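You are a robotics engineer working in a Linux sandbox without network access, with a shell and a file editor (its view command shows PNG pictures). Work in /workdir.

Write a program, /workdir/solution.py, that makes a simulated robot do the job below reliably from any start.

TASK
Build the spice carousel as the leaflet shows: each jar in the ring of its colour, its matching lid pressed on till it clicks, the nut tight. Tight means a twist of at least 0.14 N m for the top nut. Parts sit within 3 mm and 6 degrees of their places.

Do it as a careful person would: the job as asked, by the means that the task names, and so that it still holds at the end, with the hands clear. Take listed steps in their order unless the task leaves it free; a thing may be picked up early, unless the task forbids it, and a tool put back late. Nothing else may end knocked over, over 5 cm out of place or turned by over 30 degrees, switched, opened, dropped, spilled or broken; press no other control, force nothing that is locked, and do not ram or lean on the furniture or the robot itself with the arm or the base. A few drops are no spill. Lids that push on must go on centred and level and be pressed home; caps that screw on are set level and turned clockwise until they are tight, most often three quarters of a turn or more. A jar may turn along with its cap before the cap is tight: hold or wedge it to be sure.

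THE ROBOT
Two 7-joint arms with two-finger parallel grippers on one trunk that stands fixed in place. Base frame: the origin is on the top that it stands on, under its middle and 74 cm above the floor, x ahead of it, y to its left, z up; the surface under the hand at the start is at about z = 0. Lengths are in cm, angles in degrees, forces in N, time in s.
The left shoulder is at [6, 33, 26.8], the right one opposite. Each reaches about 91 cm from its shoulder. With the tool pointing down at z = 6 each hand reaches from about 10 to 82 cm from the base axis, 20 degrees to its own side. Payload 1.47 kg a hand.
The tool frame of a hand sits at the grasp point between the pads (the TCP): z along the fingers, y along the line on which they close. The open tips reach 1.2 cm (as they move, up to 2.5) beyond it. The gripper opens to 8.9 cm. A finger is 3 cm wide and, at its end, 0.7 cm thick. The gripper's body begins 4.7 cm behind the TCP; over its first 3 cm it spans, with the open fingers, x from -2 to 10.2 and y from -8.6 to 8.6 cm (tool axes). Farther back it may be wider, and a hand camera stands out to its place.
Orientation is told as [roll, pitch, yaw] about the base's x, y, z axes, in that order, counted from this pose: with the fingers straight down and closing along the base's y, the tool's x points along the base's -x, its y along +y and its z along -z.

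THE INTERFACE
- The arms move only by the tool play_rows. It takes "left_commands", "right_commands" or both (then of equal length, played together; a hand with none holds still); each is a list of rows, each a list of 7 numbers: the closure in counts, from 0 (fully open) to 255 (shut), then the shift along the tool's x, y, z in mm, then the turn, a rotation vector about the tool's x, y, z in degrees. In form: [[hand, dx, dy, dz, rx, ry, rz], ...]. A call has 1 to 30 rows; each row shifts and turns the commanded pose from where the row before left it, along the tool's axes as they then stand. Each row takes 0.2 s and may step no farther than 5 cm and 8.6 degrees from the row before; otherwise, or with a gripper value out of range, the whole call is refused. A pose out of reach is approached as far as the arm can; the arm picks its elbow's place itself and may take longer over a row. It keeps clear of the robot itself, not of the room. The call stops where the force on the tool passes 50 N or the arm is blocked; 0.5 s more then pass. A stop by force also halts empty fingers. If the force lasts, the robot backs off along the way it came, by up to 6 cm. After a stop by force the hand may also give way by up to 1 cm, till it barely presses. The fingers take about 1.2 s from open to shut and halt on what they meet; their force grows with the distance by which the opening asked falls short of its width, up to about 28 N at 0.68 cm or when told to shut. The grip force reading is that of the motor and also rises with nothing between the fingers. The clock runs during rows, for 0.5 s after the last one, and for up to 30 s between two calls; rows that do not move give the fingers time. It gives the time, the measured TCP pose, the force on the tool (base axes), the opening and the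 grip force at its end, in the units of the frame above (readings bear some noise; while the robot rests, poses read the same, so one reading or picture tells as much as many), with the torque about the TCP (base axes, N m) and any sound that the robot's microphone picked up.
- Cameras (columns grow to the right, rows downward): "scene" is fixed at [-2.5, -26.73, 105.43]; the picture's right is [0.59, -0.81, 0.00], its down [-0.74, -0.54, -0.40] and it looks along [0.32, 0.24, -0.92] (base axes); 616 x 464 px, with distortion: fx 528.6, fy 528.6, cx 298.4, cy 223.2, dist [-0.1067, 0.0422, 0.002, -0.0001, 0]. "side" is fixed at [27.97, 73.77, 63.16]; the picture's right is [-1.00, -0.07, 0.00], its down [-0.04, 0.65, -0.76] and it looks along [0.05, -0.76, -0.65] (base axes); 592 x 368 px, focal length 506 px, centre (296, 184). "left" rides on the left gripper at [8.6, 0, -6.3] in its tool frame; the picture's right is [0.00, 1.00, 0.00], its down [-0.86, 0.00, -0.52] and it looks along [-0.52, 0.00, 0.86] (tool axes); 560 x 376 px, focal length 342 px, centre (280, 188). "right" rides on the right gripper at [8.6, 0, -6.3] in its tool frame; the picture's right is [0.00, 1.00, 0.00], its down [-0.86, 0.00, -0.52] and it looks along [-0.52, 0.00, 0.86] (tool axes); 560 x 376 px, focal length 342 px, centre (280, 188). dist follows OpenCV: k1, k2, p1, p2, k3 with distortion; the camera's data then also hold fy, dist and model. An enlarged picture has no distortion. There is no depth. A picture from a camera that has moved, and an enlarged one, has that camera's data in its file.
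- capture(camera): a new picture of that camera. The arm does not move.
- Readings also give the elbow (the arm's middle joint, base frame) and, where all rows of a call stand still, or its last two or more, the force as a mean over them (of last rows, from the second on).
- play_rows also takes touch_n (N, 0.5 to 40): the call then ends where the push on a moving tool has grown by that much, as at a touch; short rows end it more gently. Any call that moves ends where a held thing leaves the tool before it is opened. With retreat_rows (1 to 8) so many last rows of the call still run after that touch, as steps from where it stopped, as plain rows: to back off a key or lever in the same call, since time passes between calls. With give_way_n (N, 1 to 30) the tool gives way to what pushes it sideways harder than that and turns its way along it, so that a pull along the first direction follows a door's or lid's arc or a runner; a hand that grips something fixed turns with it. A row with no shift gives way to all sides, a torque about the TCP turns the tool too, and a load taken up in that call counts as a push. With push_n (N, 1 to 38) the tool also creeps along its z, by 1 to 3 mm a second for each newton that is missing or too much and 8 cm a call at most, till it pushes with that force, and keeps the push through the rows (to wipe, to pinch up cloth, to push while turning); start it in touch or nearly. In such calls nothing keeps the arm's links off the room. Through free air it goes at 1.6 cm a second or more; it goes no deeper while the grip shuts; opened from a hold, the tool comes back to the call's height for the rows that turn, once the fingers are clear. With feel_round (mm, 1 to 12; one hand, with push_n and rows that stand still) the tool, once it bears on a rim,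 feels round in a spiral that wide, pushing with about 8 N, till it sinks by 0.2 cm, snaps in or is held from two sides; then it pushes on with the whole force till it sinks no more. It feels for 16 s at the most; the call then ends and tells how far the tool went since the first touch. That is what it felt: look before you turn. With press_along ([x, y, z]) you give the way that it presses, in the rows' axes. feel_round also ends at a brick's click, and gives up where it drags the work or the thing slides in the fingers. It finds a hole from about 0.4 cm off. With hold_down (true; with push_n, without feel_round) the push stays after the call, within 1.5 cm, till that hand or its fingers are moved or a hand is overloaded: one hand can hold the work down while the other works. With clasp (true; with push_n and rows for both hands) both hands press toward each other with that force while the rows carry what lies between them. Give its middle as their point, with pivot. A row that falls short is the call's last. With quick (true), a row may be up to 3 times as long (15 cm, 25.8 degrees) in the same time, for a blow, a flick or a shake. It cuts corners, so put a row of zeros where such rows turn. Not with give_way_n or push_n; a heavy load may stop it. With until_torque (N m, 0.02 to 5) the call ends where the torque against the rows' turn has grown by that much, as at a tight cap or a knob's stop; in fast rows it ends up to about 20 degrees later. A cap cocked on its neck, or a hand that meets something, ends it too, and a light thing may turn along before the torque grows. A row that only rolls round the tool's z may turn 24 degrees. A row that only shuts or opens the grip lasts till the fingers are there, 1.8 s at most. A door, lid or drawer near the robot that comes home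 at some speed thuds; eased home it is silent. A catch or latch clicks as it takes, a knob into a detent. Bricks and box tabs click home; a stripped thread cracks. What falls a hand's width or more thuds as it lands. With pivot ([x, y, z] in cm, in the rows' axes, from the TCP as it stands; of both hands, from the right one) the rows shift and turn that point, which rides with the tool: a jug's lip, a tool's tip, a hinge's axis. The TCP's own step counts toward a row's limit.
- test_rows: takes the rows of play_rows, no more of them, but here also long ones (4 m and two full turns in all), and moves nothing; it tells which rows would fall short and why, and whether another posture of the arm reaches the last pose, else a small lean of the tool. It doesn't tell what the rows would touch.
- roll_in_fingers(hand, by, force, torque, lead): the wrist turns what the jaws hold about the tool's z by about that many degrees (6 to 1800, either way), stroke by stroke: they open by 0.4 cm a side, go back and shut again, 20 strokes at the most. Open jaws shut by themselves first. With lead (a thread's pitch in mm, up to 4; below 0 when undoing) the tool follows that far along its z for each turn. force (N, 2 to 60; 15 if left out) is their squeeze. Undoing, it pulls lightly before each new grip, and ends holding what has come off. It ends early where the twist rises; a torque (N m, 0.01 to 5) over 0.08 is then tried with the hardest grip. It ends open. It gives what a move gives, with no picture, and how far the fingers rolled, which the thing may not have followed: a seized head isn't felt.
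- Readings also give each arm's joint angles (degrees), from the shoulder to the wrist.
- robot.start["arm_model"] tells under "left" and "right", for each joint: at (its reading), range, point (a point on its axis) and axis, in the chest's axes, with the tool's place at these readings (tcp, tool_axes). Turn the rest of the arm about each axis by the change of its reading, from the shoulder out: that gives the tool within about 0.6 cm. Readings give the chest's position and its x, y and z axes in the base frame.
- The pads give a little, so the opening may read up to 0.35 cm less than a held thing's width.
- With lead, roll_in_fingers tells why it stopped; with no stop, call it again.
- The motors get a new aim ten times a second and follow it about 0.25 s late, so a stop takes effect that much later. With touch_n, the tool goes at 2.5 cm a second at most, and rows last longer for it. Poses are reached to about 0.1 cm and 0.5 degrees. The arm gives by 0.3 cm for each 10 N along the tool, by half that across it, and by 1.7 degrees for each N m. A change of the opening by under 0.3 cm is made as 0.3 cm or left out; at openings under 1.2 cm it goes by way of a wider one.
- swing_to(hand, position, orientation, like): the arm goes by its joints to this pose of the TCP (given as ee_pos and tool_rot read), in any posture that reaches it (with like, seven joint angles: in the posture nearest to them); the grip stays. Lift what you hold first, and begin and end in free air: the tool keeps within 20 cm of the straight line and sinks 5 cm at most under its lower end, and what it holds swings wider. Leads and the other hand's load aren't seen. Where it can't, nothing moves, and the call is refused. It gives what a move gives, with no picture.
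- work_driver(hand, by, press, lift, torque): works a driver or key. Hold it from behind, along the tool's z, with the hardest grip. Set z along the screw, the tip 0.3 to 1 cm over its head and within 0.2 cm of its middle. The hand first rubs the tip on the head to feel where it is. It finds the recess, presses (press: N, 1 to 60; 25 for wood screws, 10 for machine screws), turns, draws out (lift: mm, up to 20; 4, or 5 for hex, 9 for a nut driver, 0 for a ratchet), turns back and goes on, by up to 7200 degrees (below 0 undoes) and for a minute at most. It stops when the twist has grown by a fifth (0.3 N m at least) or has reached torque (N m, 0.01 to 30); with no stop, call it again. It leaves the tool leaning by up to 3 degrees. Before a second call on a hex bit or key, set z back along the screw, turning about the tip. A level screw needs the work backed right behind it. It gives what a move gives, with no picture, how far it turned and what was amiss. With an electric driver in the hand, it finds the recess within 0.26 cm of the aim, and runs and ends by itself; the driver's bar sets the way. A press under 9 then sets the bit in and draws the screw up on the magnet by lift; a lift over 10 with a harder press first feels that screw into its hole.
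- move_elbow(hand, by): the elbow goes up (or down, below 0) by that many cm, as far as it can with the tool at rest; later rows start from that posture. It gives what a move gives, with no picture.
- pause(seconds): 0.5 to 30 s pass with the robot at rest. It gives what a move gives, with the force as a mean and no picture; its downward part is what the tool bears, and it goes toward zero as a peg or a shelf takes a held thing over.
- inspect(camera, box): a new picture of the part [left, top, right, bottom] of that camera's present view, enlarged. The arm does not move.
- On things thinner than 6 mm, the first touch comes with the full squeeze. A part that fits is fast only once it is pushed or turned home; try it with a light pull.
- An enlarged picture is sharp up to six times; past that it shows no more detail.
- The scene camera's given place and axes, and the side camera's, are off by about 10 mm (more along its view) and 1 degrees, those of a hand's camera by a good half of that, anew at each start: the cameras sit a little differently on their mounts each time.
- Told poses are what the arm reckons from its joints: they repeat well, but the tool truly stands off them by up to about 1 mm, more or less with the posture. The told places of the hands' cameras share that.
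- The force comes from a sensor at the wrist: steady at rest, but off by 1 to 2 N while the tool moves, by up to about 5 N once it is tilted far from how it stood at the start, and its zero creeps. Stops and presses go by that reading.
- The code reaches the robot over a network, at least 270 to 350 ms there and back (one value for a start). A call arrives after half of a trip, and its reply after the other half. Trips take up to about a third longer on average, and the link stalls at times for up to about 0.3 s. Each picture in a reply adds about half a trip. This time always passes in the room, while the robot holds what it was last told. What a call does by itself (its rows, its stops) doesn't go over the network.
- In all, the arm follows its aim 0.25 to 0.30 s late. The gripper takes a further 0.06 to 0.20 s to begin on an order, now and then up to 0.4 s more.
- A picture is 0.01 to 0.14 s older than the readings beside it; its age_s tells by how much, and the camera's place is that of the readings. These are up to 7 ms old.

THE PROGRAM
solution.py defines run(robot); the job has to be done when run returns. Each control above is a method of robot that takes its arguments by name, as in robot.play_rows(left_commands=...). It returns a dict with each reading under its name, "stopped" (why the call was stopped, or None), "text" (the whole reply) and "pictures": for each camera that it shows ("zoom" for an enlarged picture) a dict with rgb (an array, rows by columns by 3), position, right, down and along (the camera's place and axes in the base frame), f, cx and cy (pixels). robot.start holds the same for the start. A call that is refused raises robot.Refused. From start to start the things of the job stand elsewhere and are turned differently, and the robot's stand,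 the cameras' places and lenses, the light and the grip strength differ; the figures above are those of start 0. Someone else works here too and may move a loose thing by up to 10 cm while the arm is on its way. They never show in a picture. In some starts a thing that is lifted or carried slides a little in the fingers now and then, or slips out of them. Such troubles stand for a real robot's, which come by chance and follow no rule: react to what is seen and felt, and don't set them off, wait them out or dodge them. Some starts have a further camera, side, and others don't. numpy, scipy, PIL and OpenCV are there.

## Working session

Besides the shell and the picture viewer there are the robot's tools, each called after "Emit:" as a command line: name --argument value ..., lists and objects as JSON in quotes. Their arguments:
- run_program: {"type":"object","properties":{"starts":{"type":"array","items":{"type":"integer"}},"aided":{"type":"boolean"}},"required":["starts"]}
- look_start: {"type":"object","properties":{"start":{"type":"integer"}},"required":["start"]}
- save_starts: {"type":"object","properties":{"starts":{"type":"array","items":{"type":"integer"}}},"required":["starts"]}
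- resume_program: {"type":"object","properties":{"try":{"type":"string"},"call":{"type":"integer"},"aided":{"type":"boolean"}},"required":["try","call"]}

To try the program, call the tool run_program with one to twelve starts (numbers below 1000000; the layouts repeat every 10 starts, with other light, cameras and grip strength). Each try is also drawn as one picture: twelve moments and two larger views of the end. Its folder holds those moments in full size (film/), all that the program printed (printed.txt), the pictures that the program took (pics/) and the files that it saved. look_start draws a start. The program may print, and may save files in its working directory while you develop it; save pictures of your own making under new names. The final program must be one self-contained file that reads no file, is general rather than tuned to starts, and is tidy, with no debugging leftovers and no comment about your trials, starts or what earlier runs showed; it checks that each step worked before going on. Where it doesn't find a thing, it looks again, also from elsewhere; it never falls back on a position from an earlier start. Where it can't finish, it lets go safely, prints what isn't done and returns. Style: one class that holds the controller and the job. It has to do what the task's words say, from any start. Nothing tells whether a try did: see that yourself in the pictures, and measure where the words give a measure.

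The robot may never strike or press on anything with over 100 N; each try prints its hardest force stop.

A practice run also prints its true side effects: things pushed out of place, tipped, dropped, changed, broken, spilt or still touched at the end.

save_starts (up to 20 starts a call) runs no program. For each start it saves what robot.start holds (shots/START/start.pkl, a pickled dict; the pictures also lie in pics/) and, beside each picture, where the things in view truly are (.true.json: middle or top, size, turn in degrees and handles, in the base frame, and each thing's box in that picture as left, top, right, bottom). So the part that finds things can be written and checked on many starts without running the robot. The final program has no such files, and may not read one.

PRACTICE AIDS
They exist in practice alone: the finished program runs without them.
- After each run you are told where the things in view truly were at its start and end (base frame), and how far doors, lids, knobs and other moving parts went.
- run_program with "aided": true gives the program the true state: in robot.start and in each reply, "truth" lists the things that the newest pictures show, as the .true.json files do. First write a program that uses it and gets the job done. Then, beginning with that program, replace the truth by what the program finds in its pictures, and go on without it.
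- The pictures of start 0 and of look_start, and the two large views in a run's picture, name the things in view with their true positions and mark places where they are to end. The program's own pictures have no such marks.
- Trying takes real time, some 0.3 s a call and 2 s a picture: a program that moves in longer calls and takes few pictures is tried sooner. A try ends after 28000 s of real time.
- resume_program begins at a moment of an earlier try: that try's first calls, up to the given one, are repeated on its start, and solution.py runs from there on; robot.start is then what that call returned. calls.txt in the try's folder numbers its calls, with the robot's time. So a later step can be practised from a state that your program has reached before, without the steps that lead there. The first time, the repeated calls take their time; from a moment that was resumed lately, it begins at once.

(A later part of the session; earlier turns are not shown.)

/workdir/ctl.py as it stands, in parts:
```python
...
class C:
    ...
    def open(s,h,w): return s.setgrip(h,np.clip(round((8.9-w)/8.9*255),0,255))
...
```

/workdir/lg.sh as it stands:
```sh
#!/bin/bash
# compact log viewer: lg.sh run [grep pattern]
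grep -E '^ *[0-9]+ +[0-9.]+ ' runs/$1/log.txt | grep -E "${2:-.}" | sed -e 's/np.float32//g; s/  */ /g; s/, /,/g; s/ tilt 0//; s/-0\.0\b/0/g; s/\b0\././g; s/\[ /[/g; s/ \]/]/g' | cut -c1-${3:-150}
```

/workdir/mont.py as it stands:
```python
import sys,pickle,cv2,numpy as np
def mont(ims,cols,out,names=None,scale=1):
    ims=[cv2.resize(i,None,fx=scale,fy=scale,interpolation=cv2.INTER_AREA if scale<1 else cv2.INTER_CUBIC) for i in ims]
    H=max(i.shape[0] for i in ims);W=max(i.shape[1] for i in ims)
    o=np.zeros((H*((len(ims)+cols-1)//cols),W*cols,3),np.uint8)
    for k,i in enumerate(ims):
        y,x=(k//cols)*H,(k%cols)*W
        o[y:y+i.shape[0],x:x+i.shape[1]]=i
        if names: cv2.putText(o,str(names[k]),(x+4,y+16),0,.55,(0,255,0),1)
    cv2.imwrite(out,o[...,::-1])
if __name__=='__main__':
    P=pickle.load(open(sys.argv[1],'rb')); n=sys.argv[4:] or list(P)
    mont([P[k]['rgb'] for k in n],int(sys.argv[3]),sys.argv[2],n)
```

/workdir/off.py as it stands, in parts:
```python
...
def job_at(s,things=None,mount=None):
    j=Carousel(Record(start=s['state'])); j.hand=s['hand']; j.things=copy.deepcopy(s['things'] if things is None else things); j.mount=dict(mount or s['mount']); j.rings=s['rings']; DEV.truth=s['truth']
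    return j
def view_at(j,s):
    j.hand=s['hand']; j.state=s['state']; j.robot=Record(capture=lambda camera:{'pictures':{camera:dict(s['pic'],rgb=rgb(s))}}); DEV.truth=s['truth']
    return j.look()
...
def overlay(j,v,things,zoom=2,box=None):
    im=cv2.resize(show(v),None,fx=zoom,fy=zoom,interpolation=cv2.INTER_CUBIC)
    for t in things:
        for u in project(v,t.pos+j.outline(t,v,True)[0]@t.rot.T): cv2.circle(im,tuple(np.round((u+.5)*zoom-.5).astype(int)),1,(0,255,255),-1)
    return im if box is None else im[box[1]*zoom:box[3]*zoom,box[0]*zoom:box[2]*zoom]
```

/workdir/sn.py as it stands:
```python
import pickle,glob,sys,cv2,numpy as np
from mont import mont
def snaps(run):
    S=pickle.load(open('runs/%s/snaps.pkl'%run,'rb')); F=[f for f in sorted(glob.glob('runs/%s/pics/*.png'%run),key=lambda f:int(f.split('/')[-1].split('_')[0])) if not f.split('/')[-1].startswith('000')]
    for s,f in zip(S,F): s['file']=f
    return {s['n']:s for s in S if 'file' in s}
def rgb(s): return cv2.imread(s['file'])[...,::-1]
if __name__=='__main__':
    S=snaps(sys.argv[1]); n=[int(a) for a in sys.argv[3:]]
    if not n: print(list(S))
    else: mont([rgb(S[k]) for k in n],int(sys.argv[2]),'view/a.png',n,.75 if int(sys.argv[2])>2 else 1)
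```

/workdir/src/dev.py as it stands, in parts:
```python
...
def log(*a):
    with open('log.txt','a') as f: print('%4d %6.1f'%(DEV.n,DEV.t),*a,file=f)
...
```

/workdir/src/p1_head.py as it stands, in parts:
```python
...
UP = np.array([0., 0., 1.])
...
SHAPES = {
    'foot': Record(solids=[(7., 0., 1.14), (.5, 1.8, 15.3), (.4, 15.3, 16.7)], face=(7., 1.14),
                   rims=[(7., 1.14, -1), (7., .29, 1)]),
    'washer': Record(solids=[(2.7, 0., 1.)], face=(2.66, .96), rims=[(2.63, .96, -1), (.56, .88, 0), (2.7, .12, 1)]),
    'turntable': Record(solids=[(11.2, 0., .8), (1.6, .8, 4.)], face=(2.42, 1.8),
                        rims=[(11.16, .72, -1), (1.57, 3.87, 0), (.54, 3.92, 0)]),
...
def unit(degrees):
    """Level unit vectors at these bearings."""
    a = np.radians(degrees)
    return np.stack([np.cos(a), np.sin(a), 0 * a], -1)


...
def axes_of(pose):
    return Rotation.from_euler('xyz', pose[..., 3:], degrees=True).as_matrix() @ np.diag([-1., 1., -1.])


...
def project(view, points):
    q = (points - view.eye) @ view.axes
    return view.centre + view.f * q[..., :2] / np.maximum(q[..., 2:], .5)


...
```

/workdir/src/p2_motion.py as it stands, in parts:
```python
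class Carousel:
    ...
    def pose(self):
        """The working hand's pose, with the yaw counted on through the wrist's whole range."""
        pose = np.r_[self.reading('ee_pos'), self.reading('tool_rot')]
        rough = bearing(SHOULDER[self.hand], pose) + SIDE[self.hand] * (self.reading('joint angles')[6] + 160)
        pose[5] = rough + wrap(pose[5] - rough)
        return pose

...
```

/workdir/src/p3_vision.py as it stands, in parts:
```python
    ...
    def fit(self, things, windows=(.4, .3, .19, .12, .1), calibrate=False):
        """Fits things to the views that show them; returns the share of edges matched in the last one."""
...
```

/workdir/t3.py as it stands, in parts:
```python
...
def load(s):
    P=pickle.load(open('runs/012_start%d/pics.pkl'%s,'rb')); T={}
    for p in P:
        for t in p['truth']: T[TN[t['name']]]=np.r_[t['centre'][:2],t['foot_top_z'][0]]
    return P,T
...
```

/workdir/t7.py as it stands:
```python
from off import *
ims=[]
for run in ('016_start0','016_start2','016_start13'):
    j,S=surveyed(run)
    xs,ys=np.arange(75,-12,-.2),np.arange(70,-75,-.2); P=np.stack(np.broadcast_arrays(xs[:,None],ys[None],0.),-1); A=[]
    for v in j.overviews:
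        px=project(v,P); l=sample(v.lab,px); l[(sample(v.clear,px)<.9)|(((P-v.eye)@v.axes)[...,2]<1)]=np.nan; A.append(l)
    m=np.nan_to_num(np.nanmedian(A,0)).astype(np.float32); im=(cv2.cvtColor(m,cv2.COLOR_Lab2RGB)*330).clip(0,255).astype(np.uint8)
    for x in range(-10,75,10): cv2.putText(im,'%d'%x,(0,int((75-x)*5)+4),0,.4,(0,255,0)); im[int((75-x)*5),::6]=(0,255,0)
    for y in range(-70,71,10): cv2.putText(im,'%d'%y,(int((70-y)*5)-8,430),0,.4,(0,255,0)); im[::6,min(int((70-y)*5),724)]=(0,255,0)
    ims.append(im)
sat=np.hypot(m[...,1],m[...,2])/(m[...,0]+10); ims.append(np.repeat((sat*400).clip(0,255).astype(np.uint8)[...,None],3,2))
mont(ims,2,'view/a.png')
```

```bash
cd /workdir; cat runs/016_start2/log.txt | cut -c1-190 | head -130
```

```text
  30   50.1 survey 20 [-0.14  0.12 -0.97 -0.21 -0.74 -0.18 -0.  ] [ 0.34  0.28  0.75 -0.1   0.13  0.4   0.01] leaflet 46.9
  30   50.1     turntable [ 32.76 -42.34   0.4 ] 5 err [-0.14, -0.04, 0.0] tilt 0
  30   50.1     foot [ 36.2 -11.8   0. ] 7 err [-0.0, -0.0, -0.05] tilt 0
  30   50.1     black jar [21.57 10.65  0.28] 8 err [0.17, 0.05, -0.09] tilt 0
  30   50.1     blue jar [28.97  7.14  0.29] 8 err [0.17, 0.04, -0.09] tilt 0
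  30   50.1     orange jar [28.98 14.75  0.28] 7 err [0.18, 0.05, -0.09] tilt 0
  30   50.1     red jar [36.57  7.14  0.28] 6 err [0.17, 0.04, -0.09] tilt 0
  30   50.1     white jar [37.28 13.64  0.29] 7 err [0.18, 0.04, -0.09] tilt 0
  30   50.1     yellow jar [42.97  0.26 -0.1 ] 5 err [0.17, -0.04, -0.07] tilt 0
  30   50.1     green jar [12.95  9.21 -0.17] 4 err [0.15, 0.01, -0.14] tilt 0
  30   50.1     nut [ 16.08 -47.97   0.44] 4 err [-0.12, 0.03, -0.01] tilt 0
  30   50.1     sleeve [ 16.93 -40.54   0.48] 3 err [-0.07, 0.06, 0.1] tilt 0
  30   50.1     washer [ 18.22 -32.43   0.41] 6 err [-0.08, 0.07, 0.01] tilt 0
  30   50.1     yellow lid [35.5  22.96  0.33] 7 err [0.2, 0.06, -0.07] tilt 0
  30   50.1     red lid [28.98 22.37  0.3 ] 7 err [0.18, 0.07, -0.1] tilt 0
  30   50.1     green lid [21.36 29.98  0.31] 7 
  30   50.1     orange lid [44.2  29.99  0.31] 6 err [0.2, 0.09, -0.09] tilt 0
  30   50.1     blue lid [44.2  22.37  0.29] 6 
  30   50.1     white lid [28.98 29.99  0.33] 6 
  30   50.1     black lid [36.6  30.    0.27] 6 
  30   50.1     purple lid [ 3.7  18.61 -0.19] 4 
  31   50.1 PICK washer right -34.0 -162 [ 18.22 -32.43   0.41]
  34   65.9   sight washer [(np.float32(0.8), [0.05, -0.19, 0.0])]
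  34   65.9   sight washer m 0.98 [ 18.06 -32.72   0.34] d [-0.16 -0.29 -0.06] lean [-0.0, -0.0] yaw 9.2 sw -0.01 err [-0.24, -0.22, -0.06] tilt 0
  36   68.1   sight washer [(np.float32(0.83), [0.14, 0.11, 0.0])]
  36   68.1   sight washer m 0.81 [ 18.04 -32.71   0.34] d [-0.02  0.01 -0.  ] lean [-0.0, -0.0] yaw 9.1 sw -0.02 err [-0.26, -0.21, -0.06] tilt 0
  40   77.4   held washer m 0.84 off [1.08 0.04 2.41] d [-0.02  0.04 -0.22] lean [-1.1, -1.3] sw 0.00 op 5.35 err [-0.15, -0.16, 0.14] tilt 0
  43   81.7 BRING washer -34.0 -145 [ 36.2 -11.8   1.8]
  45   84.5   held washer m 0.94 off [0.98 0.12 2.58] d [-0.1   0.08  0.17] lean [-0.8, 0.8] sw -0.00 op 5.35 err [-0.23, -0.32, 0.06] tilt 2
  45   84.5   carousel foot m 0.96 [ 36.2  -11.93   0.01] d [-0.   -0.13  0.01] lean [0.0, -0.0] yaw -0.2 sw -0.02 err [-0.0, -0.13, -0.04] tilt 0
  47   86.7   held washer m 1.00 off [1.03 0.12 2.51] d [ 0.05 -0.   -0.07] lean [-0.2, 0.1] sw 0.00 op 5.35 err [-0.2, -0.25, 0.15] tilt 2
  47   86.7   carousel foot m 0.98 [ 36.19 -11.94   0.04] d [-0.   -0.01  0.03] lean [0.0, -0.0] yaw -0.2 sw -0.01 err [-0.01, -0.14, -0.01] tilt 0
  50   92.0   lower True [ 36.19 -11.97  16.62] [0.1 0.  0.2]
  51  103.8     >> ['the right tool went since the first touch: [-0.02, -0.01, -5.61]']
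  51  103.8   feel [ 35.98 -12.03   8.62] 0.5, 20.0, 112.1, -5.2, 84.4, 5.4]
right_elbow: [19.71, -27.0, 52.5]
right joints allow a turn about the tool's z of: [180.0, -240.0]
the right tool went since the first touch: [-0.02, -0.01, -5.61]
chest position: [-0.01, -0.02, 26.79]
chest axes: [[1.0, 0.0, 0.0], [0.0, 1.0, 0.0], [0.0, 0.0, 1.0]]
  52  107.9   lower True [ 35.94 -12.09   1.91] [1.  0.3 3.5]
  55  111.7   carousel foot m 0.56 [ 36.22 -11.91   0.13] d [0.02 0.02 0.08] lean [0.0, -0.0] yaw -0.1 sw -0.01 err [0.02, -0.12, 0.08] tilt 0
  56  111.7 PICK turntable right -33.0 -144 [ 32.76 -42.34   0.4 ]
  59  116.5   sight turntable [(np.float32(0.79), [0.23, -0.03, 0.0])]
  59  116.5   sight turntable m 0.86 [ 32.92 -42.41   0.47] d [ 0.15 -0.07  0.07] lean [0.0, 0.0] yaw -6.7 sw -0.01 err [0.02, -0.11, 0.07] tilt 0
  61  118.5   sight turntable [(np.float32(0.74), [0.13, 0.03, 0.0])]
  61  118.5   sight turntable m 0.83 [ 32.95 -42.41   0.49] d [0.03 0.01 0.02] lean [0.0, 0.0] yaw -6.7 sw -0.01 err [0.05, -0.11, 0.09] tilt 0
  65  126.8   held turntable m 0.78 off [1.32 0.1  3.84] d [ 0.    0.1  -0.03] lean [0.1, 0.3] sw -0.01 op 3.11 err [0.09, -0.13, 0.11] tilt 0
  67  128.6 BRING turntable -33.0 -145 [ 36.22 -11.92   2.8 ]
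  70  137.1   held turntable m 0.81 off [1.29 0.14 3.88] d [-0.02  0.05  0.04] lean [-0.4, 0.2] sw -0.01 op 3.11 err [-0.01, -0.14, 0.16] tilt 0
  72  139.2   held turntable m 0.81 off [1.31 0.11 3.84] d [ 0.01 -0.04 -0.03] lean [0.2, -0.1] sw -0.01 op 3.11 err [0.04, -0.08, 0.14] tilt 0
  75  146.4   lower False [ 36.25 -11.88  14.81] [-0.3  0.3 -0.2]
  76  152.6   lower True [ 36.19 -11.91   2.91] [0.4 0.6 0. ]
  79  155.9   carousel turntable m 0.80 [ 36.15 -11.94   2.88] d [-0.04 -0.04 -0.03] lean [0.0, 0.1] yaw -8.5 sw -0.01 err [-0.05, -0.14, 0.08] tilt 0
  80  155.9 PICK sleeve right -20.0 -215 [ 16.93 -40.54   0.48]
  83  161.6   sight sleeve [(np.float32(0.9), [0.01, -0.16, 0.0])]
  83  161.6   sight sleeve m 0.88 [ 16.74 -40.6    0.28] d [-0.19 -0.05 -0.2 ] lean [0.0, 0.0] yaw -18.2 sw -0.00 err [-0.26, 0.0, -0.1] tilt 0
  85  163.7   sight sleeve [(np.float32(0.86), [-0.11, 0.02, 0.0])]
  85  163.7   sight sleeve m 0.94 [ 16.79 -40.66   0.39] d [ 0.05 -0.06  0.11] lean [0.0, 0.0] yaw -18.2 sw -0.00 err [-0.21, -0.06, 0.01] tilt 0
  89  169.9   held sleeve m 0.95 off [2.46 0.16 7.75] d [ 0.02  0.16 -0.13] lean [0.2, -0.9] sw -0.01 op 2.6 err [-0.14, -0.2, 0.13] tilt 1
  92  173.9 BRING sleeve -20.0 -215 [ 36.15 -11.93   6.8 ]
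  94  178.0   held sleeve m 0.99 off [2.42 0.14 7.78] d [-0.04 -0.02  0.03] lean [0.4, 0.2] sw 0.00 op 2.6 err [-0.14, -0.19, 0.15] tilt 1
  94  178.0   carousel turntable m 0.87 [ 35.97 -11.94   2.82] d [-0.18 -0.   -0.06] lean [0.0, 0.0] yaw -8.4 sw -0.00 err [-0.23, -0.14, 0.02] tilt 0
  96  180.1   held sleeve m 0.93 off [2.48 0.23 7.68] d [ 0.05  0.09 -0.1 ] lean [-0.0, -0.3] sw -0.01 op 2.6 err [-0.11, -0.17, 0.17] tilt 1
  96  180.1   carousel turntable m 0.87 [ 35.98 -11.97   2.83] d [ 0.01 -0.02  0.01] lean [0.1, 0.1] yaw -8.4 sw -0.01 err [-0.22, -0.16, 0.03] tilt 0
  99  187.4   lower False [ 36.02 -11.88  14.66] [ 0.3 -0.4  0.4]
 100  191.8   lower True [ 36.03 -12.     7.01] [-0.1 -0.2  1. ]
 103  194.7   carousel turntable m 0.81 [ 35.98 -11.94   2.84] d [0.   0.03 0.02] lean [0.0, 0.0] yaw -8.4 sw -0.00 err [-0.22, -0.14, 0.04] tilt 0
 104  194.7 PICK nut right 0.0 -216 [ 16.08 -47.97   0.44]
 107  200.2   sight nut [(np.float32(0.52), [0.09, -0.24, 0.0])]
 107  200.2   sight nut m 0.88 [ 16.12 -48.19   0.48] d [ 0.05 -0.22  0.04] lean [0.0, 0.0] yaw -13.0 sw 0.01 err [-0.08, -0.19, 0.03] tilt 0
 109  202.3   sight nut [(np.float32(0.43), [0.36, -0.44, 0.0])]
 109  202.3   sight nut m 0.60 [ 16.13 -48.2    0.54] d [ 0.01 -0.01  0.06] lean [0.0, 0.0] yaw -13.2 sw 0.01 err [-0.07, -0.2, 0.09] tilt 0
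 113  210.6   held nut m 0.69 off [-0.2   0.16  4.03] d [-0.12  0.16  0.05] lean [1.5, -1.8] sw -0.00 op 3.56 err [-0.12, -0.13, 0.04] tilt 0
 115  212.4 BRING nut 0.0 -215 [ 35.99 -11.93  16.15]
 117  218.1   held nut m 0.85 off [-0.18  0.2   4.  ] d [ 0.02  0.04 -0.03] lean [0.8, -0.9] sw 0.01 op 3.56 err [-0.16, -0.13, 0.08] tilt 2
 117  218.1   carousel turntable m 0.84 [ 36.05 -11.89   2.84] d [ 0.07  0.04 -0.  ] lean [0.0, 0.0] yaw -8.4 sw -0.00 err [-0.15, -0.09, 0.04] tilt 0
 119  220.2   held nut m 0.86 off [-0.15  0.23  4.03] d [0.02 0.02 0.03] lean [-0.4, -0.1] sw -0.00 op 3.56 err [-0.18, -0.22, 0.17] tilt 4
 119  220.2   carousel turntable m 0.86 [ 36.05 -11.9    2.84] d [ 0.   -0.01 -0.  ] lean [0.0, 0.0] yaw -8.4 sw -0.00 err [-0.15, -0.1, 0.04] tilt 0
 122  225.4   lower True [ 36.04 -11.87  16.64] [-0.7 -0.1 -0.3]
 123  243.1     >> ['the right tool went since the first touch: [-0.04, -0.11, -0.03]']
 123  243.1   feel [ 35.98 -12.05  16.14] 2, 140.0, -2.1, 57.8, 72.4]
right_elbow: [2.29, -34.9, 56.32]
right joints allow a turn about the tool's z of: [110.0, -260.0]
the right tool went since the first touch: [-0.04, -0.11, -0.03]
chest position: [-0.01, -0.02, 26.79]
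chest axes: [[1.0, 0.0, 0.0001], [0.0, 1.0, 0.0], [-0.0001, 0.0, 1.0]]
 124  244.4   lower True [ 35.98 -12.07  16.14] [ 2.1  1.4 -0.2]
 125  300.3     >> ['fingers rolled: 720.0', 'strokes: 6']
 126  358.2     >> ['fingers rolled: 720.0', 'strokes: 6']
 127  422.0     >> ['fingers rolled: 673.0', 'strokes: 7', 'stopped: the twist at the wrist rose to the torque asked for']
 127  422.0   nut 2113.0 [  36.14  -11.82   19.      1.9     2.9  -209.3 ]
 129  423.7   carousel turntable m 0.84 [ 36.02 -12.03   2.83] d [-0.03 -0.13 -0.01] lean [0.0, 0.0] yaw -8.2 sw -0.00 err [-0.08, -0.13, 0.03] tilt 0
 131  429.0 PICK red jar left 0.0 40 [36.57  7.14  0.28]
 134  435.1   sight red jar [(np.float32(0.96), [-0.07, -0.03, 0.0])]
 134  435.1   sight red jar m 0.94 [36.5   7.12  0.34] d [-0.07 -0.02  0.06] lean [-0.0, 0.0] yaw 29.9 sw -0.00 err [0.1, 0.02, -0.03] tilt 0
 136  438.0   sight red jar [(np.float32(0.71), [-0.1, -0.11, 0.0])]
 136  438.0   sight red jar m 0.95 [36.5   7.14  0.3 ] d [ 0.    0.02 -0.04] lean [-0.0, -0.0] yaw 30.0 sw 0.00 err [0.1, 0.04, -0.07] tilt 0
 140  444.6   held red jar m 0.96 off [-0.08 -0.03  7.85] d [-0.05 -0.03  0.01] lean [-0.5, -0.4] sw 0.02 op 4.28 err [0.13, 0.02, -0.08] tilt 0
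 142  446.4 BRING red jar 0.0 41 [ 27.8  -10.85   3.6 ]
 144  450.3   held red jar m 0.98 off [-0.09 -0.05  7.82] d [-0.01 -0.02 -0.04] lean [-0.3, 0.3] sw 0.01 op 4.28 err [0.13, -0.02, -0.12] tilt 1
 144  450.3   carousel turntable m 0.88 [ 36.21 -11.94   2.74] d [ 0.19  0.09 -0.09] lean [-0.0, 0.0] yaw -7.9 sw -0.01 err [0.11, -0.04, -0.06] tilt 0
 146  455.2   held red jar m 0.98 off [-0.09 -0.05  7.83] d [0.   0.01 0.01] lean [-0.1, -0.2] sw 0.02 op 4.28 err [0.13, 0.01, -0.08] tilt 0
 146  455.2   carousel turntable m 0.92 [ 36.22 -11.92   2.7 ] d [ 0.01  0.02 -0.04] lean [-0.0, -0.0] yaw -7.9 sw -0.00 err [0.12, -0.02, -0.1] tilt 0
 149  462.6   lower True [ 28.06 -10.82   3.46] [0.2 0.2 1.9]
 152  465.4   carousel turntable m 0.90 [ 36.24 -11.92   2.72] d [0.02 0.   0.03] lean [-0.1, 0.2] yaw -7.1 sw -0.01 err [0.04, -0.01, -0.08] tilt 0
 153  465.4 PICK orange jar left 0.0 42 [28.98 14.75  0.28]
 156  471.0   sight orange jar [(np.float32(0.96), [-0.05, -0.05, 0.0])]
 156  471.0   sight orange jar m 0.93 [28.92 14.72  0.35] d [-0.05 -0.03  0.07] lean [0.0, -0.0] yaw 29.9 sw -0.00 err [0.12, 0.02, -0.02] tilt 0
 158  473.0   sight orange jar [(np.float32(0.74), [-0.12, -0.12, 0.0])]
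 158  473.0   sight orange jar m 0.97 [28.93 14.76  0.26] d [ 0.01  0.04 -0.09] lean [-0.0, -0.0] yaw 29.9 sw 0.01 err [0.13, 0.06, -0.12] tilt 0
 162  479.1   held orange jar m 0.97 off [-0.   -0.04  7.86] d [-0.04 -0.04 -0.03] lean [-0.4, -0.3] sw 0.01 op 4.28 err [0.15, 0.04, -0.09] tilt 0
 164  480.8 BRING orange jar 0.0 65 [ 29.69 -17.02   3.6 ]
 166  485.4   held orange jar m 0.99 off [ 0.03 -0.04  7.83] d [ 0.03  0.   -0.03] lean [-0.2, -0.0] sw 0.01 op 4.28 err [0.07, 0.03, -0.16] tilt 0
 166  485.4   carousel turntable m 0.89 [ 36.25 -11.96   2.74] d [ 0.01 -0.04  0.02] lean [0.0, -0.1] yaw -6.9 sw -0.01 err [0.05, -0.07, -0.06] tilt 0
 168  490.2   held orange jar m 0.99 off [ 0.02 -0.06  7.82] d [-0.01 -0.02 -0.01] lean [0.2, 0.1] sw 0.01 op 4.28 err [0.11, 0.04, -0.1] tilt 1
 168  490.2   carousel turntable m 0.93 [ 36.26 -11.93   2.69] d [ 0.01  0.04 -0.06] lean [-0.1, -0.1] yaw -7.0 sw -0.01 err [0.06, -0.03, -0.11] tilt 0
 171  497.6   lower False [ 29.75 -17.15   3.41] [-0.3  1.1  4.4]
 172  498.6   lower False [ 29.81 -17.31   3.34] [-0.5  1.   7.9]
 173  499.7   lower False [ 29.78 -17.43   3.27] [-0.6  1.1 10.4]
 174  500.8   lower False [ 29.81 -17.49   3.28] [-1.   1.  12.2]
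 175  501.9   lower False [ 29.85 -17.54   3.27] [-1.8  2.1 15. ]
 176  503.0   lower False [ 29.87 -17.58   3.26] [-1.3  1.4 16.2]
 177  504.1   lower False [ 29.89 -17.63   3.24] [-1.8  3.  19.5]
 178  505.1   lower False [ 29.94 -17.68   3.24] [-1.9  3.3 21. ]
 178  505.1 TROUBLE the orange jar would not go into its place
 181  509.9   held orange jar m 0.99 off [-0.21 -0.04  7.85] d [-0.23  0.02  0.02] lean [-0.5, -3.1] sw 0.01 op 4.28 err [0.13, 0.03, -0.08] tilt 3
 186  520.2 PICK orange jar left 0.0 67 [29.01 14.71  0.26]
 189  523.8   sight orange jar [(np.float32(0.95), [0.06, -0.02, 0.0])]
 189  523.8   sight orange jar m 0.94 [29.06 14.7   0.36] d [ 0.05 -0.    0.09] lean [-0.0, 0.0] yaw 54.7 sw -0.00 err [0.16, 0.0, -0.02] tilt 0
```

```bash
cd /workdir; python3 t7.py 2>&1 | tail -3; ls shots/0 shots/0/pics 2>/dev/null; python3 -c "
import json;d=json.load(open('shots/0/pics/000_scene.true.json'));print(type(d));print(json.dumps(d)[:1500])"
```

```text
/workdir/t7.py:8: RuntimeWarning: All-NaN slice encountered
  m=np.nan_to_num(np.nanmedian(A,0)).astype(np.float32); im=(cv2.cvtColor(m,cv2.COLOR_Lab2RGB)*330).clip(0,255).astype(np.uint8)
shots/0:
pics
start.pkl

shots/0/pics:
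000_left.json
000_left.png
000_left.true.json
000_right.json
000_right.png
000_right.true.json
000_scene.json
000_scene.png
000_scene.true.json
000_side.json
000_side.png
000_side.true.json
<class 'dict'>
{"time_s": 0.0, "things": [{"name": "carousel foot", "centre": [39.9, -11.7, 8.4], "size": [14.0, 14.0, 16.7], "yaw": -7.0, "tilt": 0, "foot_top_z": [0.0, 16.7], "box": [328, 194, 393, 259]}, {"name": "thrust washer", "centre": [24.8, -33.3, 0.9], "size": [5.4, 5.4, 1.0], "yaw": 152.0, "tilt": 0, "foot_top_z": [0.4, 1.4], "box": [395, 329, 423, 357]}, {"name": "spice turntable", "centre": [41.4, -38.0, 2.4], "size": [22.4, 22.4, 4.0], "yaw": -90.0, "tilt": 0, "foot_top_z": [0.4, 4.4], "box": [415, 240, 497, 346]}, {"name": "bamboo sleeve", "centre": [16.9, -37.0, 4.2], "size": [2.6, 2.6, 8.4], "yaw": 164.0, "tilt": 0, "foot_top_z": [0.0, 8.5], "box": [397, 376, 418, 394]}, {"name": "cayenne jar", "centre": [42.0, 15.4, 4.4], "size": [4.3, 4.3, 8.0], "yaw": 90.0, "tilt": 0, "foot_top_z": [0.4, 8.5], "box": [255, 131, 277, 165]}, {"name": "mace jar", "centre": [33.8, 14.7, 4.4], "size": [4.3, 4.3, 8.0], "yaw": -90.0, "tilt": 0, "foot_top_z": [0.4, 8.5], "box": [234, 159, 256, 193]}, {"name": "turmeric jar", "centre": [49.5, 5.5, 4.4], "size": [4.3, 4.3, 8.0], "yaw": -97.0, "tilt": 0, "foot_top_z": [0.4, 8.5], "box": [312, 130, 332, 164]}, {"name": "thyme jar", "centre": [9.4, 23.6, 4.0], "size": [4.3, 4.3, 8.0], "yaw": -93.0, "tilt": 0, "foot_top_z": [0.0, 8.1], "box": [126, 223, 155, 255]}, {"name": "poppy jar", "centre": [34.8, 7.9, 4.4], "size": [4.3, 4.3, 8.0], "yaw": 1.0, "tilt": 0, "foot_top_z": [0.4, 8.5], "box": [262, 172, 283, 206]}, {"name": "sumac jar", "centre": [49
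```

View /workdir/view/a.png

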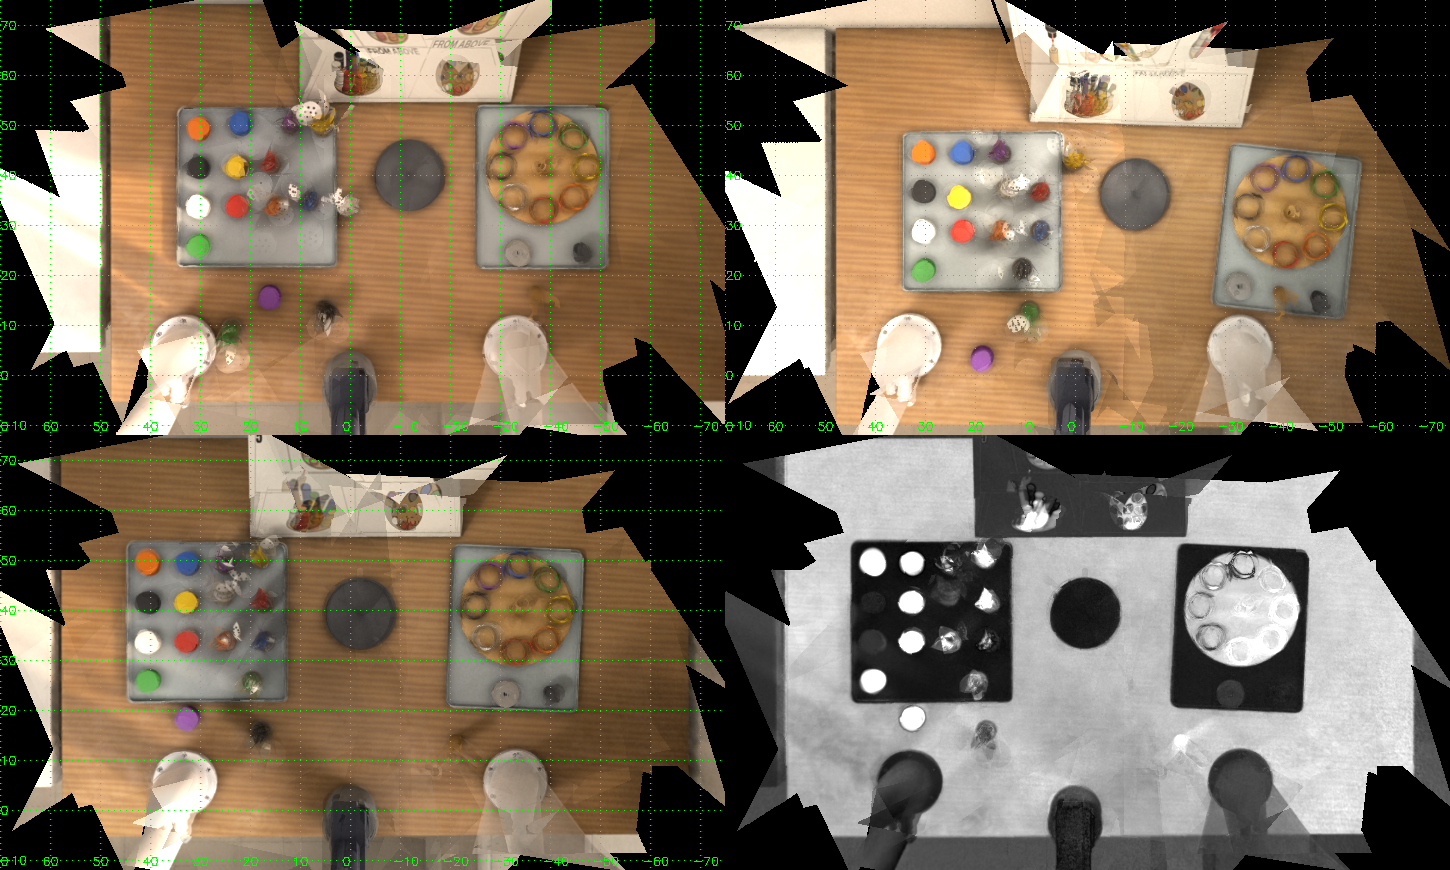

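```bash
cd /workdir; for r in 016_start0 016_start13; do ./lg.sh $r 'washer|foot|nut' 160 | head -22; done
cat > t8.py <<'E'
from off import *
ims=[]
for run,ns in (('016_start2',(40,47)),('016_start0',(40,47))):
    S=snaps(run)
    for n in ns:
        n=min(S,key=lambda k:abs(k-n)); ims.append(cv2.resize(rgb(S[n])[150:376,130:430],None,fx=2.2,fy=2.2,interpolation=cv2.INTER_CUBIC))
mont(ims,2,'view/a.png')
E
python3 t8.py
```

```text
 30 52.2 foot [39.84 -11.7 .04] 7 err [-.06,.0,-.01]
 30 52.2 nut [25.34 -45.56 .36] 5 err [-.06,-.06,-.09]
 30 52.2 washer [24.75 -33.33 .49] 7 err [-.05,-.03,.09]
 31 52.2 PICK washer right -34.0 -101 [24.75 -33.33 .49]
 34 67.4 sight washer [((.71),[.03,.36,.0])]
 34 67.4 sight washer m .87 [24.73 -33.36 .38] d [-.02 -.03 -.1] lean [0,0] yaw -24.2 sw -.01 err [-.07,-.06,-.02]
 36 69.5 sight washer [((.69),[.04,.28,.0])]
 36 69.5 sight washer m .70 [24.71 -33.4 .37] d [-.01 -.04 -.01] lean [0,0] yaw -24.2 sw -.03 err [-.09,-.1,-.03]
 37 75.8 TROUBLE the fingers met something beside the washer
 39 77.9 PICK washer right -34.0 -141 [24.71 -33.4 .37]
 42 81.3 sight washer [((.67),[.13,.27,.0])]
 42 81.3 sight washer m .88 [24.6 -33.38 .33] d [-.12 .02 -.04] lean [0,0] yaw -24.2 sw -.00 err [-.2,-.08,-.07]
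 44 83.3 sight washer [((.66),[.28,.2,.0])]
 44 83.3 sight washer m .80 [24.57 -33.41 .31] d [-.03 -.03 -.02] lean [0,0] yaw -24.2 sw -.01 err [-.23,-.11,-.09]
 48 92.9 held washer m 1.00 off [.99 .03 2.67] d [-.21 .03 -.01] lean [-1.0,-.9] sw -.00 op 5.35 err [-.25,-.24,.04]
 50 94.6 BRING washer -34.0 -143 [39.84 -11.7 1.8]
 52 99.0 held washer m 1.00 off [.96 .03 2.71] d [-.03 .01 .03] lean [.0,.2] sw .00 op 5.35 err [-.29,-.29,-.03] tilt 2
 52 99.0 carousel foot m .95 [39.85 -11.75 .01] d [.01 -.06 -.03] lean [.0,0] yaw -.1 sw -.01 err [-.05,-.05,-.04]
 54 101.3 held washer m .99 off [.9 .04 2.66] d [-.06 .01 -.05] lean [0,-.4] sw .00 op 5.35 err [-.31,-.35,-.01] tilt 1
 54 101.3 carousel foot m .97 [39.87 -11.75 .01] d [.02 -. .01] lean [.0,0] yaw -.2 sw -.01 err [-.03,-.05,-.04]
 72 126.4 TROUBLE the washer would not go into its place
 75 130.9 held washer m .44 off [.61 .11 2.89] d [-.29 .07 .23] lean [1.2,-2.2] sw -.01 op 5.24 err [-.46,-.48,-.2] tilt 15
 31 60.9 foot [39.22 -1.83 .02] 7 err [.12,-.03,-.03]
 31 60.9 nut [23.79 -39.6 .27] 5 err [.09,0,-.18]
 31 60.9 washer [23.43 -30.79 .36] 6 err [.03,.01,-.04]
 32 60.9 PICK washer right -34.0 -93 [23.43 -30.79 .36]
 35 76.3 sight washer [((.75),[-.01,.04,.0])]
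 35 76.3 sight washer m .94 [23.4 -31.15 .2] d [-.03 -.36 -.16] lean [.0,0] yaw -8.1 sw -.02 err [0,-.35,-.2]
 37 78.4 sight washer [((.74),[-.01,.18,.0])]
 37 78.4 sight washer m .77 [23.4 -31.06 .32] d [.01 .09 .12] lean [.0,0] yaw -8.1 sw -.03 err [.0,-.26,-.08]
 41 92.5 held washer m .97 off [.71 .19 2.92] d [-.42 .19 .23] lean [-.1,-1.0] sw -.01 op 5.64 err [-.11,-.75,-.04]
 43 97.0 TROUBLE the washer slipped out of the fingers
 50 105.7 found washer m .00 [23.78 -25.51 .27] d lean [.0,0] yaw -17.4 sw -.01 err [.08,-.01,-.13]
 51 105.7 PICK washer right -34.0 -152 [23.78 -25.51 .27]
 54 110.8 sight washer [((.86),[-.14,.03,.0])]
 54 110.8 sight washer m .95 [23.35 -25.66 .14] d [-.42 -.16 -.13] lean [0,0] yaw -17.4 sw -.02 err [-.35,-.16,-.26]
 56 112.9 sight washer [((.81),[.1,.11,.0])]
 56 112.9 sight washer m .82 [23.45 -25.61 .26] d [.09 .05 .12] lean [0,0] yaw -17.4 sw -.03 err [-.25,-.11,-.14]
 60 122.3 held washer m .94 off [.88 -.02 2.7] d [-.25 -.02 .01] lean [-1.2,-.8] sw -.00 op 5.24 err [-.38,-.17,-.01]
 62 124.2 BRING washer -34.0 -197 [39.22 -1.83 1.8]
 64 129.0 held washer m .73 off [1.07 .04 2.36] d [.19 .06 -.34] lean [2.3,.2] sw .00 op 5.24 err [-.06,.05,.16] tilt 2
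 64 129.0 carousel foot m .60 [39.22 -1.79 .01] d [. .04 -.01] lean [.0,.0] yaw .7 sw -.02 err [.12,.01,-.04]
 66 131.3 held washer m 1.00 off [.88 -.01 2.71] d [-.19 -.05 .35] lean [-2.3,.2] sw -.00 op 5.24 err [-.39,.11,.03] tilt 1
 66 131.3 carousel foot m .98 [39.18 -1.72 .02] d [-.04 .07 .02] lean [.0,.0] yaw .7 sw -.00 err [.08,.08,-.03]
```

View /workdir/view/a.png

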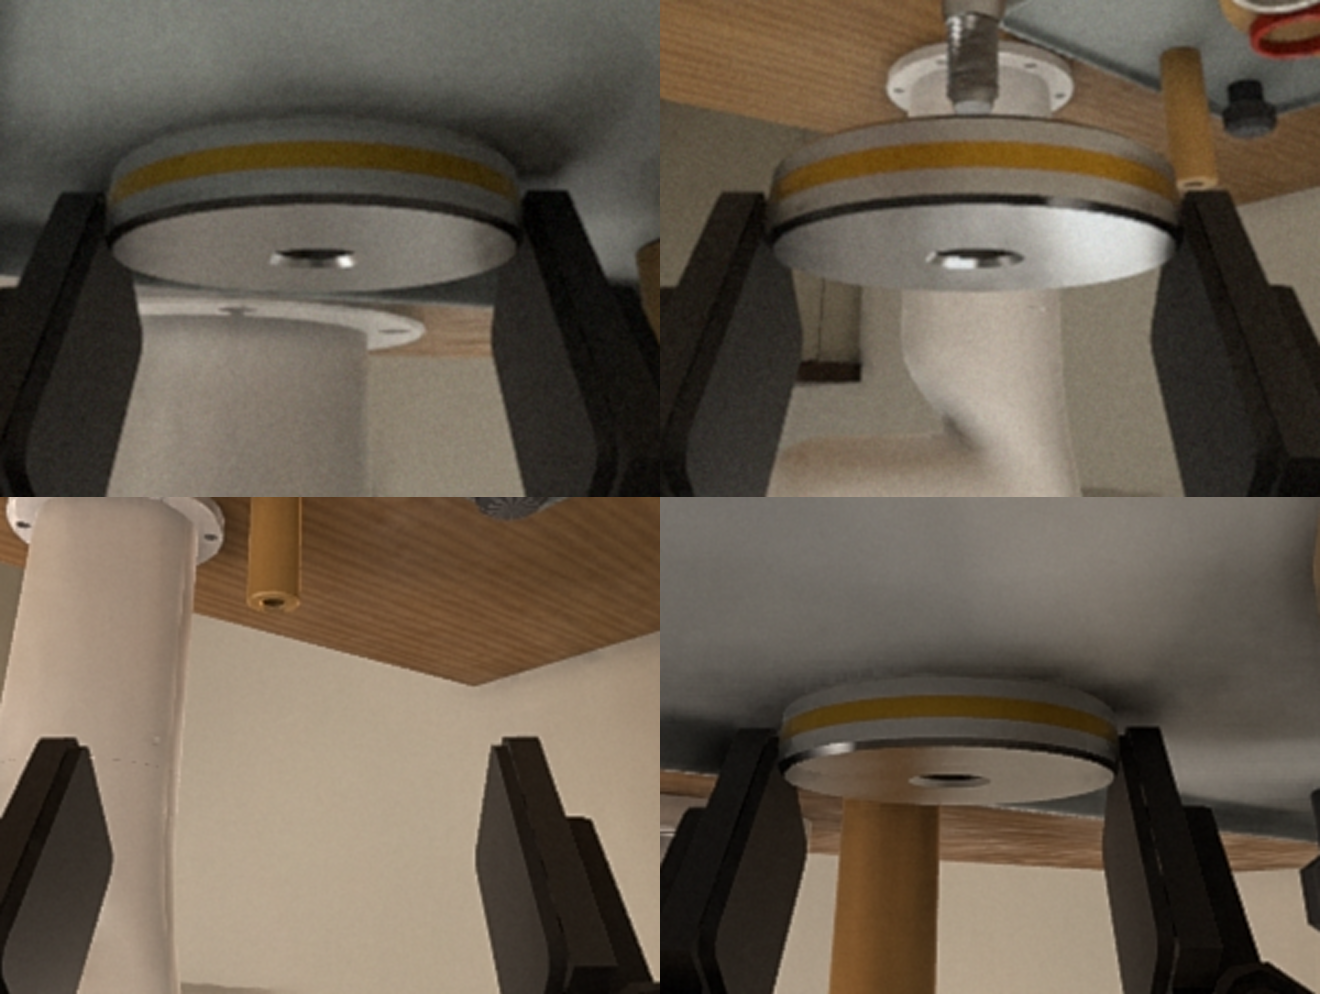

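```bash
cd /workdir; cat > t8.py <<'E'
from off import *
import sys,re
def heldviews(kind):
    out=[]
    for run in ('016_start0','016_start2','016_start13'):
        S=snaps(run)
        for n,s in S.items():
            t=s['things'].get(kind)
            if t is not None and t.state=='held' and kind in s['truth'] and s['truth'][kind]['tilt']<6: out.append((run,n,s))
    return out
def test(kind,rims,solids=None,draw=None):
    SHAPES[kind].rims=rims
    if solids: SHAPES[kind].solids=solids
    ims=[]
    for run,n,s in heldviews(kind):
        j=job_at(s); v=view_at(j,s); t=j.things[kind]; t.views=[v]; t.frame=axes_of(v.pose)
        T=s['truth'][kind]; h={'washer':1.,'nut':3.5}[kind]
        t.pos=np.array(T['centre'])-[0,0,h/2]; t.rot=np.eye(3); p0=t.pos.copy()
        m=j.fit([t]); d=t.pos-p0; u=unit(v.pose[5])
        print(run[9:],n,'m %.2f'%m,'along %.2f across %.2f z %.2f'%(d@u,d@np.cross(UP,u),d[2]),'lean %.1f'%np.degrees(t.rot[:,2]@u),'true tilt',T['tilt'],'sw %.3f'%t.swell,'op',v.opening)
        ims.append(overlay(j,v,[t],3,(170,190,390,320)))
    if draw: mont(ims[draw],2,'view/a.png')
if __name__=='__main__':
    test('washer',[(2.63,.96,-1),(.56,.88,0),(2.7,.12,1)])
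    print(); test('washer',[(2.62,1.,0),(2.7,.66,1),(2.7,.33,1),(2.7,.06,1)],draw=slice(0,6))
E
python3 t8.py
```

```text
0 48 m 1.00 along 0.30 across 0.02 z 0.04 lean 1.4 true tilt 0 sw -0.003 op 5.35
0 52 m 1.00 along 0.35 across 0.04 z -0.02 lean -0.1 true tilt 2 sw -0.004 op 5.35
0 54 m 0.93 along -0.01 across 0.06 z -0.03 lean -2.0 true tilt 1 sw 0.002 op 5.35
0 100 m 0.97 along 0.37 across 0.04 z 0.02 lean 1.3 true tilt 0 sw -0.004 op 5.32
0 104 m 1.00 along 0.27 across -0.00 z -0.00 lean 0.4 true tilt 1 sw -0.004 op 5.32
0 106 m 0.99 along 0.03 across 0.04 z -0.03 lean -2.8 true tilt 1 sw -0.000 op 5.29
0 152 m 0.90 along 0.35 across 0.02 z 0.03 lean 1.3 true tilt 0 sw -0.005 op 5.21
0 156 m 0.98 along 0.30 across 0.03 z 0.02 lean 0.3 true tilt 1 sw -0.004 op 5.21
0 158 m 0.98 along 0.26 across 0.04 z -0.01 lean 0.4 true tilt 1 sw -0.003 op 5.21
2 40 m 0.74 along 0.44 across 0.03 z -0.02 lean -2.9 true tilt 0 sw -0.006 op 5.35
2 45 m 0.95 along 0.11 across 0.13 z -0.01 lean -2.7 true tilt 2 sw -0.001 op 5.35
2 47 m 0.94 along -0.05 across 0.09 z 0.13 lean -2.0 true tilt 2 sw 0.001 op 5.35
13 41 m 1.00 along 0.48 across 0.03 z 0.01 lean 1.7 true tilt 0 sw -0.006 op 5.64
13 60 m 0.94 along 0.35 across -0.03 z -0.00 lean 1.6 true tilt 0 sw -0.004 op 5.24
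13 64 m 0.74 along -0.02 across 0.02 z 0.17 lean -1.9 true tilt 2 sw 0.001 op 5.24
13 66 m 0.94 along 0.09 across -0.02 z -0.04 lean -0.9 true tilt 1 sw -0.003 op 5.24

0 48 m 0.98 along 0.00 across 0.05 z -0.01 lean -0.2 true tilt 0 sw 0.008 op 5.35
0 52 m 0.83 along 0.53 across 0.01 z -0.04 lean 0.8 true tilt 2 sw -0.007 op 5.35
0 54 m 0.99 along 0.04 across 0.08 z -0.06 lean -1.4 true tilt 1 sw 0.000 op 5.35
0 100 m 0.97 along 0.06 across 0.06 z -0.03 lean -0.4 true tilt 0 sw 0.007 op 5.32
0 104 m 1.00 along -0.03 across 0.02 z -0.07 lean -1.5 true tilt 1 sw -0.002 op 5.32
0 106 m 1.00 along 0.04 across 0.05 z -0.01 lean -1.5 true tilt 1 sw -0.002 op 5.29
0 152 m 0.98 along 0.04 across 0.04 z -0.02 lean -0.4 true tilt 0 sw 0.007 op 5.21
0 156 m 0.99 along 0.01 across 0.07 z -0.05 lean -1.5 true tilt 1 sw -0.001 op 5.21
0 158 m 1.00 along 0.01 across 0.08 z -0.09 lean -1.5 true tilt 1 sw 0.000 op 5.21
2 40 m 0.97 along 0.10 across 0.17 z 0.01 lean -0.1 true tilt 0 sw 0.008 op 5.35
2 45 m 0.98 along 0.15 across 0.16 z -0.01 lean -1.5 true tilt 2 sw 0.004 op 5.35
2 47 m 0.99 along 0.13 across 0.09 z 0.07 lean -1.7 true tilt 2 sw 0.006 op 5.35
13 41 m 1.00 along 0.24 across -0.00 z -0.06 lean 0.0 true tilt 0 sw 0.003 op 5.64
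13 60 m 0.96 along 0.10 across -0.04 z -0.07 lean -0.1 true tilt 0 sw 0.002 op 5.24
13 64 m 0.88 along -0.03 across -0.00 z 0.05 lean -4.1 true tilt 2 sw 0.006 op 5.24
13 66 m 0.99 along 0.11 across -0.03 z -0.03 lean 0.6 true tilt 1 sw -0.002 op 5.24
```

View /workdir/view/a.png

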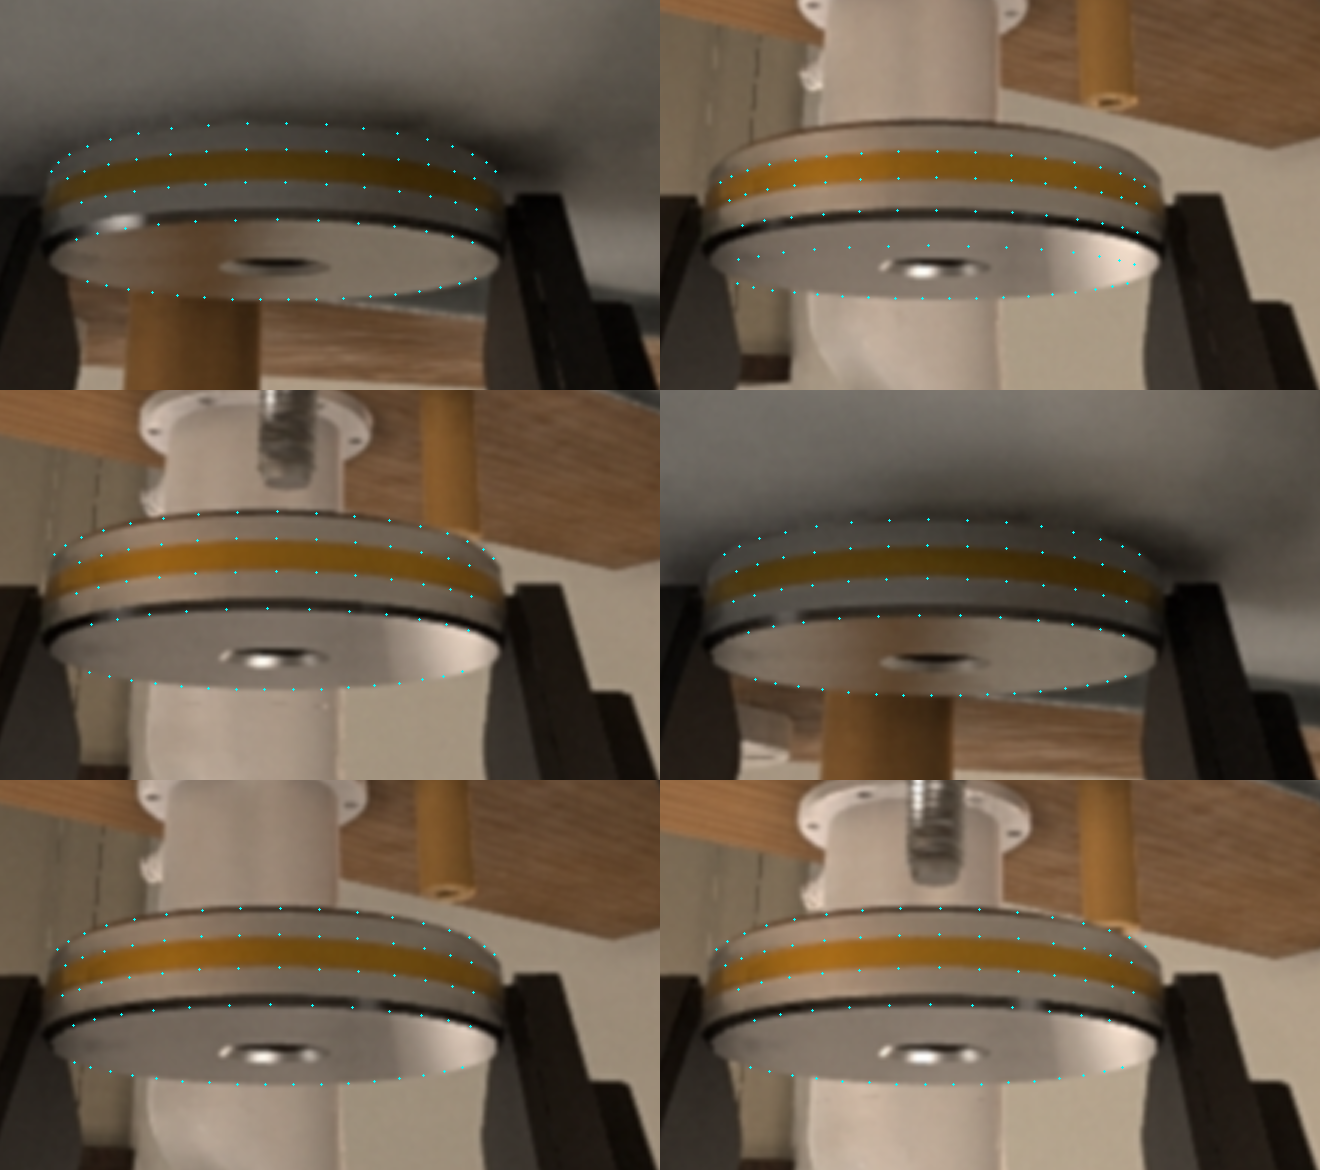

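```bash
cd /workdir; cat > t9.py <<'E'
from t8 import *
test('nut',[(1.72,3.1,-1),(1.7,1.9,1),(1.2,0.,1)])
ims=[]
for run,ns in (('016_start2',(107,109,113,119)),('016_start0',None),('016_start13',None)):
    S=snaps(run)
    L=[int(l.split()[0]) for l in open('runs/%s/log.txt'%run) if 'sight nut [' in l]
    for n in ns or L[:2]:
        s=S[n]; j=job_at(s); v=view_at(j,s); T=s['truth'].get('nut')
        if T is None: continue
        c=project(v,np.array(T['centre'])); r=int(3*v.f/np.linalg.norm(v.eye-T['centre'])); c=c.astype(int)
        im=cv2.copyMakeBorder(rgb(s),200,200,200,200,0)[c[1]+200-r:c[1]+200+r,c[0]+200-r:c[0]+200+r]
        ims.append((cv2.resize(im,(380,380),interpolation=cv2.INTER_CUBIC)*1.6).clip(0,255).astype(np.uint8)[::-1,::-1])
mont(ims,4,'view/a.png')
E
python3 t9.py
```

```text
2 113 m 0.72 along 0.08 across 0.17 z 0.04 lean -2.1 true tilt 0 sw -0.005 op 3.56
2 117 m 0.84 along 0.09 across 0.17 z 0.08 lean -1.3 true tilt 2 sw 0.000 op 3.56
2 119 m 0.86 along 0.05 across 0.25 z 0.12 lean 0.3 true tilt 4 sw 0.001 op 3.56
```

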